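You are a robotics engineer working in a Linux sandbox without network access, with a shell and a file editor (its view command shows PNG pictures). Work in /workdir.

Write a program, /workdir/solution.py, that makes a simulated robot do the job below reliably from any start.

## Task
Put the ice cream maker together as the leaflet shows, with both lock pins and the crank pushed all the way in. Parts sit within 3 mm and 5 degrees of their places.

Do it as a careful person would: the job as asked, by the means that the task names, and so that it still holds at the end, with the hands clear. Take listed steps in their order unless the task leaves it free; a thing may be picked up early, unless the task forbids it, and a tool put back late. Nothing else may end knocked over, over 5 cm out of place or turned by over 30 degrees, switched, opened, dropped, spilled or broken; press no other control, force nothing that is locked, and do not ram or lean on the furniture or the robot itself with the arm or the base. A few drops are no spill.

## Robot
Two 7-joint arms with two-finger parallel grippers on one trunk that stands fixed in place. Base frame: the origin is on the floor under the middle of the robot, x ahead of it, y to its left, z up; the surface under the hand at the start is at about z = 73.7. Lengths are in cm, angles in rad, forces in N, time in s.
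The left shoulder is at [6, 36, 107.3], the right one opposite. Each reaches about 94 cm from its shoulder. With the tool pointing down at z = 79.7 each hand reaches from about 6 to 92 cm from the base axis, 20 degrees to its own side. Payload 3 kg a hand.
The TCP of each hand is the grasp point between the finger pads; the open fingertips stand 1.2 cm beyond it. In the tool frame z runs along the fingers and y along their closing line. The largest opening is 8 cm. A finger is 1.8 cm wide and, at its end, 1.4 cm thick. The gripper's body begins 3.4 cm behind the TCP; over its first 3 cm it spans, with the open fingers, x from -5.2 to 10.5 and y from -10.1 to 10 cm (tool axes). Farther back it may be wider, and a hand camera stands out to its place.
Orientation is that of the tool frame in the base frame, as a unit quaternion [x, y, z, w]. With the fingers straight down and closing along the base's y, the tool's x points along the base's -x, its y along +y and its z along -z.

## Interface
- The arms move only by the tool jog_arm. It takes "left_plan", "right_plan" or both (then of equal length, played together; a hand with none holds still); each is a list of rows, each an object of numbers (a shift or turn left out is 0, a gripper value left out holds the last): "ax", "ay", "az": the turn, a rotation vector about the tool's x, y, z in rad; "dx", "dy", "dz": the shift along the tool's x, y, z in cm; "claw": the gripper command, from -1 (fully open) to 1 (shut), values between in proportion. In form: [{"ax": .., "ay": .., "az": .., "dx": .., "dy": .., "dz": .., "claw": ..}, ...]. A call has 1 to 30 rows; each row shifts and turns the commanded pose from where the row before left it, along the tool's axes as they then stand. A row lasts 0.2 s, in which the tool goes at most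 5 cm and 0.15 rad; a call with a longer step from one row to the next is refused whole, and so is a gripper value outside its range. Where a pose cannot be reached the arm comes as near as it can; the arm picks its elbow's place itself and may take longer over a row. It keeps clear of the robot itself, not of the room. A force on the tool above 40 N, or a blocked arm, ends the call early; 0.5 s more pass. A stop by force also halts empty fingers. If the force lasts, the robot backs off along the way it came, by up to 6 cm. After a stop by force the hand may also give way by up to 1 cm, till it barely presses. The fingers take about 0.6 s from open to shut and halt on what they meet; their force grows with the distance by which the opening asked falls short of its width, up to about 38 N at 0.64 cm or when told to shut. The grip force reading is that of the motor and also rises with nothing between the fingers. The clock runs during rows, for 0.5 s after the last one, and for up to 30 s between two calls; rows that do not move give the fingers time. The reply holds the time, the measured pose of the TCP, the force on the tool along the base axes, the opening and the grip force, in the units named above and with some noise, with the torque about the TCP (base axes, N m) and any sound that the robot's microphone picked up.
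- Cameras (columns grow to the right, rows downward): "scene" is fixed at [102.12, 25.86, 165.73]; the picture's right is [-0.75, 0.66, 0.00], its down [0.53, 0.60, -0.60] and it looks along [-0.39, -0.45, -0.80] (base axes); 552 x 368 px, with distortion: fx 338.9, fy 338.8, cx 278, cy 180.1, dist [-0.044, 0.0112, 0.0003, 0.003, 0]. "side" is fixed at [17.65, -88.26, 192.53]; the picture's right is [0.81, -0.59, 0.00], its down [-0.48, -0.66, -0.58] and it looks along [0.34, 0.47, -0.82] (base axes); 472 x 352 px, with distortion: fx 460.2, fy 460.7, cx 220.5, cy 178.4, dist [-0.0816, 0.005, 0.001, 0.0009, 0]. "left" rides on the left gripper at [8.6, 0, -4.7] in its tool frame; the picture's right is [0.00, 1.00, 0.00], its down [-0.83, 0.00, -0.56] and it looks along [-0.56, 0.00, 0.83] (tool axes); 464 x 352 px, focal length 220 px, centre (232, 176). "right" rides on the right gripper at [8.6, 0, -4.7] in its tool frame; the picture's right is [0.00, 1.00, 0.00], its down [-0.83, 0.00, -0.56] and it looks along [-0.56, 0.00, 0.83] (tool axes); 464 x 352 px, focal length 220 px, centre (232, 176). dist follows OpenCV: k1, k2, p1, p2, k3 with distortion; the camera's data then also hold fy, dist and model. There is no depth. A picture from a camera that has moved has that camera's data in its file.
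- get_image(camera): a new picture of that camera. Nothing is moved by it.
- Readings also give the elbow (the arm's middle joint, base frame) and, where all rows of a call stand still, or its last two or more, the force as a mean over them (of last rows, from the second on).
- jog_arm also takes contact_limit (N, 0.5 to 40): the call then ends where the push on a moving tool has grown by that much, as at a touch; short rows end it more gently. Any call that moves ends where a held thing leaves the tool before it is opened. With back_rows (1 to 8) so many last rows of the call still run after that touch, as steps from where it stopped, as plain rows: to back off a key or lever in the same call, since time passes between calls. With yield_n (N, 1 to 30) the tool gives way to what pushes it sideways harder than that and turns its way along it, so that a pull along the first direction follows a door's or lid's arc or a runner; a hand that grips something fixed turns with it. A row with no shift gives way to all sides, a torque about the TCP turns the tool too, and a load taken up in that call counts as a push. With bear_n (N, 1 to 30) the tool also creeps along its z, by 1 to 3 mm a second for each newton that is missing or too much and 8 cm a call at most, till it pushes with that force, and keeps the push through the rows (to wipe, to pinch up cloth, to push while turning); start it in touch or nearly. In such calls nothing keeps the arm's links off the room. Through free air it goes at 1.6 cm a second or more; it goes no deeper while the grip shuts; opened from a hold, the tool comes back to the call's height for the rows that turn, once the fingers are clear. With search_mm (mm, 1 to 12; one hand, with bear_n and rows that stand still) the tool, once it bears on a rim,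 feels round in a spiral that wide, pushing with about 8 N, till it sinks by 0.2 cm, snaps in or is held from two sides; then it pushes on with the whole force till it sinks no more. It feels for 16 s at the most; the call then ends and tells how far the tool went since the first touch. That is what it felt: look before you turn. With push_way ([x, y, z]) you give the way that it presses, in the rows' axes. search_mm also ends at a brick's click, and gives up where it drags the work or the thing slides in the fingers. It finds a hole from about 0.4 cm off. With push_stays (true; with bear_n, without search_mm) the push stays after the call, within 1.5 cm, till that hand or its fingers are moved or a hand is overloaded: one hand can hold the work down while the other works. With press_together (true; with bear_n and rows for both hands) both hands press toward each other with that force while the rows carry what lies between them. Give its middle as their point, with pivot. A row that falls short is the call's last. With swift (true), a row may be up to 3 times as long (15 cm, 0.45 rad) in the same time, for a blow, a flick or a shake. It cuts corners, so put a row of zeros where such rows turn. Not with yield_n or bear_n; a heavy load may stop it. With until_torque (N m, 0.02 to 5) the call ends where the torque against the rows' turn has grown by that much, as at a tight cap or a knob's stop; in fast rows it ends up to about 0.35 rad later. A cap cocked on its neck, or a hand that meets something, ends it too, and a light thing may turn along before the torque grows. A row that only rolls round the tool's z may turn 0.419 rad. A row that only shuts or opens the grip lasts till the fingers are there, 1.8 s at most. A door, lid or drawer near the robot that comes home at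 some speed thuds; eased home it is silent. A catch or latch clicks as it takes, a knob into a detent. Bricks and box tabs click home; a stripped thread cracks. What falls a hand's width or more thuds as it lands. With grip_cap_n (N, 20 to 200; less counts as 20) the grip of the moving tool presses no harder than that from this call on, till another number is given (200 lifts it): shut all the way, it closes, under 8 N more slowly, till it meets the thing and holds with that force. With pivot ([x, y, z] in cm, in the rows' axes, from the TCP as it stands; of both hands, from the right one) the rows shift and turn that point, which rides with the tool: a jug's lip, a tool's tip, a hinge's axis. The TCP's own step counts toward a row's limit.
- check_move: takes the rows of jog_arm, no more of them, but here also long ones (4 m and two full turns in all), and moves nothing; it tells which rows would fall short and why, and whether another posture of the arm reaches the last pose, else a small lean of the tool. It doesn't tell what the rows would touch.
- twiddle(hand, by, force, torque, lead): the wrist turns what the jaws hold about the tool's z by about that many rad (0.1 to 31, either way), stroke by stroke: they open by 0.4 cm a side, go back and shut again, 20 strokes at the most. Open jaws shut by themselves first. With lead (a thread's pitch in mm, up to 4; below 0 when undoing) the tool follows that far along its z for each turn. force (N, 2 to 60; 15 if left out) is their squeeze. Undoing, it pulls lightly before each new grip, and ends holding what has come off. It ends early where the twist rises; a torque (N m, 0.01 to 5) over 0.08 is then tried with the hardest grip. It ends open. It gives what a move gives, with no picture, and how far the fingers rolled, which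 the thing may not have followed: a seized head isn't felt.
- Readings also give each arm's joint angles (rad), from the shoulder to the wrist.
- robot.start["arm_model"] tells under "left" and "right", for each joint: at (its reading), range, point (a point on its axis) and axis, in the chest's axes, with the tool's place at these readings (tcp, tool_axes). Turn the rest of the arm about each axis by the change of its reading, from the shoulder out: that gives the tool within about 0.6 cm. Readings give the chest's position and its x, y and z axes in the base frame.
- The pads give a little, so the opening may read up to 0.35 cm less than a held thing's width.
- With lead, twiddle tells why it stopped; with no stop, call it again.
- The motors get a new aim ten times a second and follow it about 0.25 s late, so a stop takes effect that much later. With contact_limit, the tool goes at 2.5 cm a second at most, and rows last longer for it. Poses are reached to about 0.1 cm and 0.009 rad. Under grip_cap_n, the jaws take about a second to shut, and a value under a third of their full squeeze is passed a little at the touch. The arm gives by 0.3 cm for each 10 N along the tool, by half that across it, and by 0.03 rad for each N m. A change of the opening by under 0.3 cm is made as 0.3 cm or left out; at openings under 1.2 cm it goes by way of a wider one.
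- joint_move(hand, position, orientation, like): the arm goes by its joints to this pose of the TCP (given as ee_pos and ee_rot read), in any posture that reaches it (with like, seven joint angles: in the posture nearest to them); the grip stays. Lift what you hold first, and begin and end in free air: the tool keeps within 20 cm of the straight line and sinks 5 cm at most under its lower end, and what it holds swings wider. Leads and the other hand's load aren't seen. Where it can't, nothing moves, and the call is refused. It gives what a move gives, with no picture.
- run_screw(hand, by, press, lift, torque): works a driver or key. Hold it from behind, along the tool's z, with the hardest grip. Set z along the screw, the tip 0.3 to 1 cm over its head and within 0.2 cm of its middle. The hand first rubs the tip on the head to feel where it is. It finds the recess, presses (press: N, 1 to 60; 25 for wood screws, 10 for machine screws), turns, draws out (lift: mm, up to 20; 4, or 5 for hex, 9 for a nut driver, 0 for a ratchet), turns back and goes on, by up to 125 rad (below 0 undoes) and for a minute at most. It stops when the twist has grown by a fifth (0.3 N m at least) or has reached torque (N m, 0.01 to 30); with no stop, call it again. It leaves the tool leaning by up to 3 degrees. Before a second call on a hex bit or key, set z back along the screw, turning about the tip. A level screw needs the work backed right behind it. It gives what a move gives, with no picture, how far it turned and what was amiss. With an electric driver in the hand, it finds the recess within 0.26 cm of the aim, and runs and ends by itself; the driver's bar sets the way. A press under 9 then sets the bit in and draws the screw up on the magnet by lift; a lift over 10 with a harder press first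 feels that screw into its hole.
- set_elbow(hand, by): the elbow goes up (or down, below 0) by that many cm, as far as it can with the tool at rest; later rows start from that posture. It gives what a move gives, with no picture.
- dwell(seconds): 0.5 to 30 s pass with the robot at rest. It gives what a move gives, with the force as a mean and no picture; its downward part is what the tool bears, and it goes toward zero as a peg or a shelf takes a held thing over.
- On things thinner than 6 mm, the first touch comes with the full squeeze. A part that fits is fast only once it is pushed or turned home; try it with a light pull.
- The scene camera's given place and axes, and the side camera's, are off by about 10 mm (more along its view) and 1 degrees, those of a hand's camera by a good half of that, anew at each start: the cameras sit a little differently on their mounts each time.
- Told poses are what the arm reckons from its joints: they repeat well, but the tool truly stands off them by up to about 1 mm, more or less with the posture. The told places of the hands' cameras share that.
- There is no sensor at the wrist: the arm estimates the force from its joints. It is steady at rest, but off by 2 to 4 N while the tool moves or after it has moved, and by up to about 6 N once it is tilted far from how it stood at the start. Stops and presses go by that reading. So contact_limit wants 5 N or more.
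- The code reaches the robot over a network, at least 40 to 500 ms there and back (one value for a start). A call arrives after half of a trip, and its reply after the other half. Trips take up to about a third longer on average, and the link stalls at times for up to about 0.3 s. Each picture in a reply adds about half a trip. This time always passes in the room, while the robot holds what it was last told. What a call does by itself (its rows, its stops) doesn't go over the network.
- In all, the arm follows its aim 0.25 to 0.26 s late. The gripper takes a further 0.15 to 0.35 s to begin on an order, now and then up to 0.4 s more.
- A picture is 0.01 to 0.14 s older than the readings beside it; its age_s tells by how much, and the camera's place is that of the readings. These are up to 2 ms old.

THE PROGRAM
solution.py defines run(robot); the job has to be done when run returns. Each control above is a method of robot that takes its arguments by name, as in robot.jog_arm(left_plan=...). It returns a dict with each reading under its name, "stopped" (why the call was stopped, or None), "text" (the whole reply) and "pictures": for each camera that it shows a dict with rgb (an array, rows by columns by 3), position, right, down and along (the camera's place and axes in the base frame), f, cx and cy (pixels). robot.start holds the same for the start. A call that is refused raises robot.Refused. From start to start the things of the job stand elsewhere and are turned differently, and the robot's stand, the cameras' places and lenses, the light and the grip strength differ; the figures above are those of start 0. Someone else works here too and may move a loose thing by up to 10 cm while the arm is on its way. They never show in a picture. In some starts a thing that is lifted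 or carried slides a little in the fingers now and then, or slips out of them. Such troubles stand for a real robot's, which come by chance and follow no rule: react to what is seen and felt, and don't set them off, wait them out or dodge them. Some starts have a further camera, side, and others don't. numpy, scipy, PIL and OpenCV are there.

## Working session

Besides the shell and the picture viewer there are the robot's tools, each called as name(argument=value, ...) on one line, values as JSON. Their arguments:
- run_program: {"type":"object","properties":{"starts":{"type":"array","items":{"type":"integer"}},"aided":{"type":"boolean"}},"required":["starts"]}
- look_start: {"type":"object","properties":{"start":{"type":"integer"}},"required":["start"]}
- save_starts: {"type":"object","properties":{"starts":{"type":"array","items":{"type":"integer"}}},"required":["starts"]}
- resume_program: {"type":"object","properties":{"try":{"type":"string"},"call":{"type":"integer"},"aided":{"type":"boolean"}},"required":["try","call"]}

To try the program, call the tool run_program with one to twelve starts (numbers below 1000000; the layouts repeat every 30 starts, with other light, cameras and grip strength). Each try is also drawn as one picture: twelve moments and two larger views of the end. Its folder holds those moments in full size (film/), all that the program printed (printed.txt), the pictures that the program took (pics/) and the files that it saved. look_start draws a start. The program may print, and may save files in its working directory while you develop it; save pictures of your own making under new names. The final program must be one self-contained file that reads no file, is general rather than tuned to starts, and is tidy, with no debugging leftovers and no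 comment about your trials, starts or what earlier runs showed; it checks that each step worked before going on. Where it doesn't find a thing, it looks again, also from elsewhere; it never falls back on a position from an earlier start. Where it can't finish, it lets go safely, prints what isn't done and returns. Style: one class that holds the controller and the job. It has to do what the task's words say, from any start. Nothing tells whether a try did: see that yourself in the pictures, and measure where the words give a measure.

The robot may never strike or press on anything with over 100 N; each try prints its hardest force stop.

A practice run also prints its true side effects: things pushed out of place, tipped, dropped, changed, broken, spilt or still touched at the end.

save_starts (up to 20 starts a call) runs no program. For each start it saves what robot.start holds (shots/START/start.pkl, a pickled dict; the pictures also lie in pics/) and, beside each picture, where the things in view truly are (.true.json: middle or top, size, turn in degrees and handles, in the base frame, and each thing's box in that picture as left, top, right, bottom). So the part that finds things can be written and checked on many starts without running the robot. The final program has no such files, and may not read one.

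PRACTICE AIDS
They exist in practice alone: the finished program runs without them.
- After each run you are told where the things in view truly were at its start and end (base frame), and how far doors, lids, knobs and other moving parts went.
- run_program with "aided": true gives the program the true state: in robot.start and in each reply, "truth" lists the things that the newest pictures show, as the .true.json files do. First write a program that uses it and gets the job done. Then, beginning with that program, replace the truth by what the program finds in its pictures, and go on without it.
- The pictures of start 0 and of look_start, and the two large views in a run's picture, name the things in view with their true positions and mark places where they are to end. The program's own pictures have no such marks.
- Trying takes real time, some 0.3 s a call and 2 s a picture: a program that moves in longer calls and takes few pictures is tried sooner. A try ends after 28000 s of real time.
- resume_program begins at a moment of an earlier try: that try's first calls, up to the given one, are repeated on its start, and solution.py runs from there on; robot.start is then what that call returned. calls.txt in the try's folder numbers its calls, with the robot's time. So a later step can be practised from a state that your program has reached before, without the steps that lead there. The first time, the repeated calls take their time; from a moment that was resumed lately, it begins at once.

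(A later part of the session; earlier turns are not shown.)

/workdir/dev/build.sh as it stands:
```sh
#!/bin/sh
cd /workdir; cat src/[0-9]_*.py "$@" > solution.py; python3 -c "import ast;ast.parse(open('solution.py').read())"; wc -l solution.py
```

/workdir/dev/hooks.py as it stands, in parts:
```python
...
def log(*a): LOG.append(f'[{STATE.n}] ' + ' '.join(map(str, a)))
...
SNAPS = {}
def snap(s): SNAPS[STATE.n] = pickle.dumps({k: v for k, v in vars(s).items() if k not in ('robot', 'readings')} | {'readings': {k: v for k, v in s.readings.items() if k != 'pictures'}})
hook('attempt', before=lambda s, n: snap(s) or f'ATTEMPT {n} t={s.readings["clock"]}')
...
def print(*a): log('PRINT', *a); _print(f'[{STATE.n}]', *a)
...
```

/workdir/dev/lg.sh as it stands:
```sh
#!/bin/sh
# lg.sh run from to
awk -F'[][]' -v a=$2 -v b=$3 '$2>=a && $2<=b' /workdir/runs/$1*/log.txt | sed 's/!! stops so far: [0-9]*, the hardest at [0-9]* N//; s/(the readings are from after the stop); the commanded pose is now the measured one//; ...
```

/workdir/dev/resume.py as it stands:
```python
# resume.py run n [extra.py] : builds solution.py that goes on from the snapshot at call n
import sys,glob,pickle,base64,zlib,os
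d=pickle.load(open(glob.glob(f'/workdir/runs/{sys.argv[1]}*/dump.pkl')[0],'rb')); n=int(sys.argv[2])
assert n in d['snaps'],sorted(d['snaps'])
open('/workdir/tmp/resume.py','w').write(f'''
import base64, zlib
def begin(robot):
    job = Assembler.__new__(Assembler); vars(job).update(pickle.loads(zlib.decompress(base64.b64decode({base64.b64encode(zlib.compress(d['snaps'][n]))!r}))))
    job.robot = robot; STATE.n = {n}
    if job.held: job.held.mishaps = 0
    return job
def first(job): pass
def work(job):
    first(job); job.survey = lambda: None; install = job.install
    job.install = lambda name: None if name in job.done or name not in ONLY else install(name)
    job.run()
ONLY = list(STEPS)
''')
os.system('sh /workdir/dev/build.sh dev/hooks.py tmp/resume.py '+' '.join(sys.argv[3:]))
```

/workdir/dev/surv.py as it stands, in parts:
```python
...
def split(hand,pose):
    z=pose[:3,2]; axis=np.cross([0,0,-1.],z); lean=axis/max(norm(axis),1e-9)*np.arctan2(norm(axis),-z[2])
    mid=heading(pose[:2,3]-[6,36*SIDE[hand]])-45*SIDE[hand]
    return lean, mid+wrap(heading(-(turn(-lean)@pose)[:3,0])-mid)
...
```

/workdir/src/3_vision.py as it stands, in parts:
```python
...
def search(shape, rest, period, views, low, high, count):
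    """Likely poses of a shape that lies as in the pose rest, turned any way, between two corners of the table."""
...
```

resume_program(try="020_start191", call=578, aided=true)

```text
start 191: the program ran to its end; ended at 1202 s after 0 calls; force stops 0; side effects: none; picture: runs/021_start191/film.png
truly, at the start (base frame, cm): ice cream tub middle [77.6, 18.4, 80.6], turned -144.0 degrees; cream can middle [59.2, 53.8, 79.0], turned -8.0 degrees; dasher middle [63.6, 40.7, 80.7], turned -79.0 degrees; can cover middle [76.7, 56.8, 74.9], turned 83.0 degrees; drive gear middle [77.9, 43.4, 74.2], turned -79.0 degrees; gear frame middle [90.1, -16.5, 76.3], turned 163.0 degrees; lock pin middle [65.7, -6.4, 74.4], turned -71.0 degrees; lock pin middle [67.6, -12.1, 74.4], turned -71.0 degrees; hand crank middle [73.8, -15.1, 74.6], turned -71.0 degrees; can tray middle [69.8, 48.5, 74.5], turned -79.0 degrees; gear tray middle [76.7, -11.7, 73.8], turned -71.0 degrees
truly, at the end (base frame, cm): ice cream tub middle [62.9, 10.9, 80.6], turned -61.0 degrees; cream can middle [63.0, 10.9, 79.6], turned -2.0 degrees; dasher middle [62.9, 10.9, 81.7], turned -151.0 degrees; can cover middle [63.0, 10.9, 85.5], turned 49.0 degrees; drive gear middle [62.8, 10.9, 87.3], turned -116.0 degrees; gear frame middle [62.8, 10.9, 88.7], turned -61.0 degrees; lock pin middle [65.9, 3.4, 87.0], turned -61.0 degrees; lock pin middle [58.1, 17.5, 87.0], turned -61.0 degrees; hand crank middle [74.3, 1.0, 75.1], turned 96.0 degrees; gear tray middle [76.7, -11.6, 73.8], turned -72.0 degrees
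^^^^^^^^^^^^^^^^^^^^^^^^^^^^^^^^^^^
AttributeError: Can't get local object 'work.<locals>.<lambda>'

cpu 0 pics 0 done 7
```

```bash
cd /workdir && sed -i "s/if k not in ('robot', 'readings')}/if k not in ('robot', 'readings') and not callable(v)}/" dev/hooks.py && python3 dev/resume.py 020_start191 578
```

```text
1476 solution.py
```

resume_program(try="020_start191", call=578, aided=true)

```text
start 191: the program ran to its end; ended at 2042 s after 264 calls; force stops 0; side effects: none; picture: runs/022_start191/film.png
truly, at the start (base frame, cm): ice cream tub middle [77.6, 18.4, 80.6], turned -144.0 degrees; cream can middle [59.2, 53.8, 79.0], turned -8.0 degrees; dasher middle [63.6, 40.7, 80.7], turned -79.0 degrees; can cover middle [76.7, 56.8, 74.9], turned 83.0 degrees; drive gear middle [77.9, 43.4, 74.2], turned -79.0 degrees; gear frame middle [90.1, -16.5, 76.3], turned 163.0 degrees; lock pin middle [65.7, -6.4, 74.4], turned -71.0 degrees; lock pin middle [67.6, -12.1, 74.4], turned -71.0 degrees; hand crank middle [73.8, -15.1, 74.6], turned -71.0 degrees; can tray middle [69.8, 48.5, 74.5], turned -79.0 degrees; gear tray middle [76.7, -11.7, 73.8], turned -71.0 degrees
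truly, at the end (base frame, cm): ice cream tub middle [61.1, 21.1, 80.6], turned -52.0 degrees; cream can middle [61.2, 21.1, 79.6], turned 7.0 degrees; can cover middle [61.1, 21.2, 85.5], turned 58.0 degrees; drive gear middle [61.0, 21.2, 87.3], turned -107.0 degrees; gear frame middle [60.9, 21.1, 88.8], turned -52.0 degrees; lock pin middle [65.3, 14.2, 87.0], turned -52.0 degrees; lock pin middle [55.3, 27.0, 87.0], turned -53.0 degrees; hand crank middle [66.2, 8.0, 88.0], turned -55.0 degrees
[699] crank: the crank is nowhere to be seen
[727] crank: the crank is nowhere to be seen
[755] crank: the crank is nowhere to be seen
[783] crank: the crank is nowhere to be seen
[811] crank: the crank is nowhere to be seen
[839] crank: the crank is nowhere to be seen
[839] Stopped: the crank could not be fitted. Not done: crank
cpu 483 pics 95 done 7
```

```bash
cd /workdir && sh dev/lg.sh 022_start191 586 680 190 | grep -v "look_at\|park>\|settle 1" 
```

```text
[586] . l slide_tub>take_hold>settle>move 1 t 1215.2 [57.95 18.25 91.06] F [ 3. -1. -2.] w 7.53 0.0 
[587] . l arrange_tub>slide_tub>take_hold>feel 14 t 1218.8 [57.93 18.27 87.02] F [ 3. 0. -3.] w 7.53 0.1 {'cl': 7} 
[588] . l arrange_tub>slide_tub>take_hold>set_fingers 1 t 1224.5 [57.94 18.28 87.03] F [ 3. 1. -4.] w 5.24 37.0 
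[589] . l arrange_tub>slide_tub 30 t 1231.3 [55.25 27.36 87.04] F [ 5. -8. -3.] w 5.24 36.7 
[590] . l arrange_tub>slide_tub>set_fingers 1 t 1233.2 [55.26 27.35 87.04] F [ 3. -2. -3.] w 7.56 0.0 
[594] refit ok framed tub n=1 v=2 share 0.47 moved 0.16 err [ 0.02 0.04 -0.06] yaw -0.3 tilt 0.0/0
[599] refit ok crank n=1 v=2 share 0.61 moved 0.10 err [ 0.12 -0.04 -0.15] yaw -0.7 tilt 94.7/12
[600] grip crank right [-6. -0.94 0. ] lean [-0. -5. 0.] roll 25 strain 0.0
[601] . r pick>take_hold>set_fingers 1 t 1255.0 [71.04 -3.59 96. ] F [-3. -2. 2.] w 2.59 0.0 
[602] . r pick>take_hold>travel>move 11 t 1258.0 [70.48 -3.75 95.99] F [-1. -2. 2.] w 2.59 0.0 
[603] refit ok crank n=1 v=1 share 0.60 moved 0.05 err [ 0.07 -0.03 -0.16] yaw -0.8 tilt 94.7/12
[604] . r pick>take_hold>move 6 t 1260.5 [70.48 -3.62 80.4 ] F [-1. -2. 1.] w 2.59 0.0 
[605] refit ok crank n=1 v=1 share 0.56 moved 0.08 err [ 0.08 0.03 -0.14] yaw -1.0 tilt 94.7/12
[606] . r pick>take_hold>settle>move 1 t 1262.1 [70.5 -3.78 80.38] F [-2. -2. 1.] w 2.59 0.0 
[609] . r pick>take_hold>feel 14 t 1267.7 [70.71 -3.69 76.35] F [-1. 0. 2.] w 2.59 0.0 {'cl': 7} 
[610] . r pick>take_hold>set_fingers 1 t 1269.3 [70.7 -3.69 76.33] F [-1. 0. 2.] w 0.89 37.3 
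[611] . r pick>move 5 t 1271.1 [70.73 -3.7 79.3 ] F [-1. -1. 1.] w 0.92 37.1 
[612] . r pick>move 8 t 1273.5 [70.79 -3.77 98. ] F [-1. -2. 1.] w 0.92 37.5 
[613] held crank n=31 v=1 share 0.50 moved 0.11 err [ 0.07 0.13 -0.16] yaw -0.5 tilt 85.7/19 inhand [-5.7 0.04 2.54]
[613] SEAT
[613] SETDOWN
[615] . r set_down>travel>move 21 t 1280.5 [61.14 3.6 79.71] F [ 1. -0. 1.] w 0.92 36.8 
[616] held crank n=1 v=1 share 0.40 moved 0.31 err [ 0.15 0.06 -0.04] yaw -0.5 tilt 86.6/5 inhand [-5.5 0.02 2.78]
[617] . r set_down>settle>move 2 t 1282.2 [61.11 3.62 79.66] F [-1. -1. 2.] w 0.92 37.3 
[618] . r set_down>feel 27 t 1287.5 [61.21 3.56 74.89] F [ 0. -1. 2.] w 0.92 37.0 {'cl': 7} !! stopped in row 22 (right hand): the force on the tool changed by as much as was asked; the comm
[618] release short 1.26
[619] . r set_down>release>set_fingers 1 t 1288.9 [61.3 3.48 75.01] F [ 2. -2. 5.] w 1.89 0.1 
[620] . r set_down>release>move 4 t 1290.5 [59.72 3.01 78.55] F [-2. -1. 1.] w 1.92 0.0 
[621] . l <lambda>>recover>move 1 t 1291.5 [ 38.01 41.99 111.06] F [ 3. -1. -3.] w 7.56 0.0 
[622] . r <lambda>>recover>move 14 t 1295.2 [59.73 3.01 95.92] F [-1. -0. 2.] w 1.92 0.0 
[626] refit ok framed tub n=1 v=2 share 0.46 moved 0.10 err [ 0.11 0.02 -0.05] yaw -0.1 tilt 0.0/0
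[626] ATTEMPT crank t=1302.3
[630] refit ok crank n=1 v=2 share 0.60 moved 0.28 err [ 0.07 -0.1 0.06] yaw 0.0 tilt 92.1/2
[631] grip crank right [ 0.32 -0.59 -1.75] lean [10. 15. -0.] roll 62 strain 3.9
[632] . r pick>take_hold>set_fingers 1 t 1313.9 [65.7 2.47 95.95] F [-2. -3. 0.] w 2.21 0.1 
[633] . r pick>take_hold>travel>move 22 t 1319.1 [67.75 6.53 95.94] F [-3. -0. 1.] w 2.21 0.0 
[634] refit ok crank n=1 v=1 share 0.54 moved 0.13 err [ 0.18 -0.04 0.05] yaw -0.1 tilt 92.1/2
[635] . r pick>take_hold>move 6 t 1321.6 [67.6 6.77 78.3 ] F [-2. -0. 2.] w 2.21 0.0 
[636] refit ok crank n=1 v=1 share 0.56 moved 0.11 err [ 0.09 -0.11 -0.01] yaw -0.3 tilt 92.3/2
[637] . r pick>take_hold>settle>move 1 t 1323.2 [67.49 6.65 78.15] F [-3. -1. 3.] w 2.21 0.0 
[638] . r pick>take_hold>feel 14 t 1326.7 [66.52 7.35 74.49] F [-3. -1. 6.] w 2.24 1.1 {'cl': 7} 
[639] . r pick>take_hold>set_fingers 1 t 1328.1 [66.53 7.36 74.49] F [-3. -1. 6.] w 0.76 36.9 
[640] . r pick>move 5 t 1330.0 [66.52 7.39 77.45] F [-2. -1. 3.] w 0.76 37.2 
[641] . r pick>move 8 t 1332.4 [66.49 7.31 95.98] F [-1. -1. 1.] w 0.76 37.3 
[642] held crank n=1 v=1 share 0.56 moved 0.03 err [ 0.03 -0.04 -0.06] yaw -0.7 tilt 91.8/2 inhand [-1.45 0.27 1.26]
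[642] SEAT
[646] . l push_in>brace>set_fingers 1 t 1339.1 [ 38.02 41.98 111.06] F [ 2. -1. -3.] w 0.0 26.4 
[647] . l push_in>brace>travel>move 19 t 1343.8 [53.42 30.69 91.19] F [ 4. 1. -2.] w 0.0 25.6 
[648] refit ok framed tub n=1 v=1 share 0.47 moved 0.11 err [ 0. 0.03 -0.06] yaw -0.4 tilt 0.0/0
[649] . l push_in>brace>move 3 t 1346.0 [53.76 30.51 88.13] F [ 4. -2. -2.] w 0.0 26.2 
[650] . l push_in>brace>settle>move 2 t 1347.2 [54.37 29.66 88.25] F [ 2. -1. -2.] w 0.0 26.3 
[652] . r push_in>aim>travel>move 26 t 1354.2 [74.32 1.91 94.83] F [-1. -1. 1.] w 0.76 37.0 
[653] held crank n=31 v=1 share 0.55 moved 0.38 err [ 0.11 0.12 -0.04] yaw 0.4 tilt 88.5/2 inhand [-1.61 0.26 1.31]
[654] . r push_in>aim>move 3 t 1356.6 [69.13 8.02 94.91] F [-2. -2. 0.] w 0.76 36.6 
[655] held crank n=1 v=1 share 0.44 moved 0.12 err [ 0.11 0.12 -0.09] yaw -0.5 tilt 90.1/1 inhand [-1.64 0.37 1.34]
[655] refit ok framed tub n=1 v=2 share 0.45 moved 0.08 err [ 0.07 -0.01 -0.03] yaw 0.2 tilt 0.0/0
[656] . r push_in>aim>move 4 t 1359.3 [71.53 5.35 90.9 ] F [-1. 1. 2.] w 0.76 37.2 
[657] held crank n=1 v=1 share 0.43 moved 0.20 err [ 0.26 0.22 -0.21] yaw -0.6 tilt 89.1/1 inhand [-1.83 0.3 1.32]
[658] . r push_in>aim>settle>move 1 t 1360.8 [71.06 5.65 91.05] F [ 2. 0. -0.] w 0.76 37.4 
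[660] . r push_in>feel 30 t 1368.6 [70.02 6.76 90.97] F [ 2. -6. 2.] w 0.76 36.7 {'cl': 17} Fo [ 2. -3. -3.] [54.2, 29.88, 88.08] !! stopped in row 30 (right hand): the force on the tool cha
[661] . r <lambda>>push_in>feel_round 10 t 1376.5 [68.94 7.71 91.29] F [ 1. -6. -1.] w 0.76 37.3 {'bear_n': 23, 'search_mm': 5, 'push_way': [0.0009961311552758043, 0.9999966194919253, 0.0024
[662] . r push_in>push_home>feel 16 t 1379.8 [68.39 8.32 91.69] F [ 1. -6. -1.] w 0.76 37.3 {'cl': 24} Fo [ 4. -1. -3.] [53.81, 30.63, 88.01] !! stopped in row 12 (right hand): the force on 
[663] . r push_in>push_home>move 1 t 1380.8 [68.41 8.32 91.69] F [ 1. -6. -1.] w 0.76 36.9 Fo [ 3. -2. -4.] [53.81, 30.68, 88.01] 
[664] . l push_in>unbrace>move 4 t 1382.4 [52.9 31.82 87.99] F [ 2. -1. -2.] w 0.0 26.0 Fo [ 1. -6. -1.] [68.41, 8.32, 91.69] 
[664] release short 3.20
[665] . r push_in>release>set_fingers 1 t 1384.2 [68.54 8.1 91.57] F [ 1. -7. 0.] w 1.84 3.0 Fo [ 2. -1. -2.] [52.91, 31.79, 87.99] 
[666] . r push_in>release>move 5 t 1386.0 [67.93 7.09 95.55] F [-1. 0. 3.] w 1.76 0.0 Fo [ 2. -0. -2.] [52.89, 31.83, 87.99] 
[671] refit ok framed tub n=1 v=2 share 0.42 moved 0.34 err [ 0.01 0.01 -0.07] yaw -0.3 tilt 0.0/0
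[671] refit FAIL crank n=133 v=2 share 0.12 moved 0.53 err [-0.28 1.1 0.9 ] yaw 5.3 tilt 66.0/25
[671] INSPECT crank False [3.21 0.81 6.14] [ 3.2 -0.33 0.79]
[672] . l <lambda>>recover>move 1 t 1409.9 [ 37.98 42.06 111.03] F [ 4. 1. -1.] w 0.0 25.8 
[673] . r <lambda>>recover>move 1 t 1410.9 [ 61.78 9.58 101.32] F [-2. -2. 3.] w 1.76 0.1 
[677] refit ok framed tub n=1 v=2 share 0.41 moved 0.03 err [ 0.01 0.03 -0.09] yaw -0.3 tilt 0.0/0
[677] ATTEMPT crank t=1417.8
```

```bash
cd /workdir && cat > dev/drag.py <<'E'
import re,glob,sys,numpy as np
for f in sorted(sum((glob.glob(f'/workdir/runs/{a}*/log.txt') for a in sys.argv[2:]),[])):
    name='crank';out=[];p0=None
    for l in open(f):
        m=re.search(r'ATTEMPT (.*) t=',l)
        if m: name=m[1]
        if not name.startswith(sys.argv[1]): continue
        m=re.match(r'\[(\d+)\]\s+\. r (\S+) (\d+) t [\d.]+ \[([^\]]*)\] F \[([^\]]*)\]',l)
        if m:
            p,F=(np.array(m[i].split(),float) for i in (4,5))
            if 'aim>settle' in m[2]: p0,F0=p,F; first=True
            elif re.search('push_in>feel|push_home>feel',m[2]) and p0 is not None:
                if first: w=(p-p0)*[1,1,0]; w/=np.linalg.norm(w); out.append('||'); first=False
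                s=re.search(r'stopped in row (\d+)',l); side=np.cross([0,0,1],w)
                out.append(f"{'R' if 'round' in m[2] else ''}{(p-p0)@w:.1f}/z{(p-p0)[2]:.1f}:{-(F-F0)@w:.0f},{(F-F0)@side:.0f},{(F-F0)[2]:.0f}"+(f'!{s[1]}/{m[3]}' if s else ''))
        m=re.search(r'INSPECT .* (True|False) \[\s*(\S+)',l)
        if m: out.append(m[1][0]+m[2])
    if out: print(f.split('/')[3][:3],f.split('/')[3][-3:],*out)
E
python3 dev/drag.py crank 014 015 016 017 020 022; python3 dev/drag.py pin 016 020
```

```text
015 180 || 1.7/z0.2:11,1,2 6.5/z0.3:12,2,0 7.5/z0.5:5,1,-1!14/26 T-0.23 T-0.12
015 187 || 1.6/z0.1:10,-1,2 6.7/z0.1:8,1,0 7.0/z0.3:3,2,-2!14/26 T-0.17 T-0.17
015 189 || 1.5/z0.1:8,-2,2 6.5/z-0.0:9,-2,1 7.1/z0.1:5,-2,0!14/25 T-0.24 T-0.21
016 181 || 1.5/z-0.0:9,1,0 6.6/z-0.0:11,1,0 7.2/z0.0:5,0,1!16/25 T0.14 T-0.05
016 182 || 1.5/z0.1:11,1,0 6.6/z0.1:14,2,3 7.2/z0.3:4,1,0!13/25 T0.06 T0.02
016 184 || 1.5/z0.1:9,-0,2 6.8/z-0.0:12,-0,3 7.0/z0.1:4,-1,2!12/25 T0.01 T-0.02
016 185 || 1.4/z0.1:12,1,3 6.7/z0.1:15,1,3 7.1/z0.2:7,2,-1!13/26 T-0.06 T-0.1
016 186 || 1.6/z0.1:7,2,2 6.8/z0.0:7,0,2 6.9/z0.1:1,1,1!10/25 T-0.08 T-0.14
016 188 || 1.6/z0.1:13,3,3 6.7/z0.0:14,-0,4 7.0/z0.1:4,-2,2!11/25 T-0.01 T-0.04
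017 183 || 1.7/z0.1:-2,-2,3!23/23 R4.0/z0.8:-1,-1,-1!10/10 6.2/z1.1:12,2,0 7.6/z1.2:3,-1,-1!20/26 T0.11 T-0.06
020 191 || 1.3/z0.1:2,-1,-0!22/23 R1.8/z0.2:4,0,-2!10/10 || 1.1/z0.1:3,1,4!19/23 R1.5/z0.2:8,4,2
022 191 || 1.7/z-0.0:6,4,1!30/30 R3.1/z0.3:5,5,-2!10/10 3.9/z0.7:5,5,-2!12/16 F3.21
016 181 || 1.9/z0.0:6,-0,2 3.7/z0.0:6,-2,1 4.7/z0.0:-2,-2,0!13/25 T-0.11 || 1.0/z-0.1:0,0,1!14/17 || 1.8/z0.1:8,-1,3 3.5/z0.1:14,1,5 3.7/z0.1:2,1,2!4/25 F0.51 2.4/z-0.3:3,-0,-2 3.4/z-0.3:-1,-1,-0!12/25 T0.13
016 182 || 1.9/z0.1:3,-1,1 3.7/z0.1:2,-2,0 4.4/z0.1:-2,-4,0!11/26 T0.03 || 2.0/z0.1:5,-3,2 3.7/z0.1:4,-1,2 4.4/z0.1:0,-1,1!10/26 T-0.06
016 184 || 1.8/z0.0:8,0,1 3.7/z-0.0:8,0,1 4.5/z-0.0:1,-2,2!11/26 T-0.1 || 2.0/z0.1:7,0,0 3.7/z0.1:9,1,2 4.3/z0.1:1,1,0!8/26 T0.16
016 185 || 1.8/z0.1:8,-0,2 3.8/z0.1:7,0,1 4.4/z0.1:1,1,1!9/25 T-0.08 || 1.9/z0.0:6,-1,2 3.6/z0.0:6,-2,0 4.1/z0.0:2,1,0!8/25 T0.05
016 186 || 2.0/z0.1:3,-0,2 3.7/z0.1:4,3,2 4.3/z0.1:0,0,2!9/25 T0. || 1.8/z0.1:9,2,1 3.8/z0.0:7,5,2 4.5/z0.1:0,4,-4!11/25 T0.02
016 188 || 1.8/z0.1:8,-1,0 3.8/z0.1:6,-0,0 4.5/z0.1:1,0,-1!11/26 T-0.03 || 1.8/z0.0:6,2,3 3.7/z0.0:8,1,3 4.5/z0.1:1,0,1!11/26 T0.04
020 191 || 1.9/z-0.1:9,-2,-1 3.7/z-0.0:7,-2,-1 4.7/z-0.1:-3,-5,-3!12/25 T-0.05 || 2.1/z-0.0:3,-1,1 3.7/z-0.1:3,1,2 4.4/z-0.0:1,3,0!9/25 T-0.01
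```

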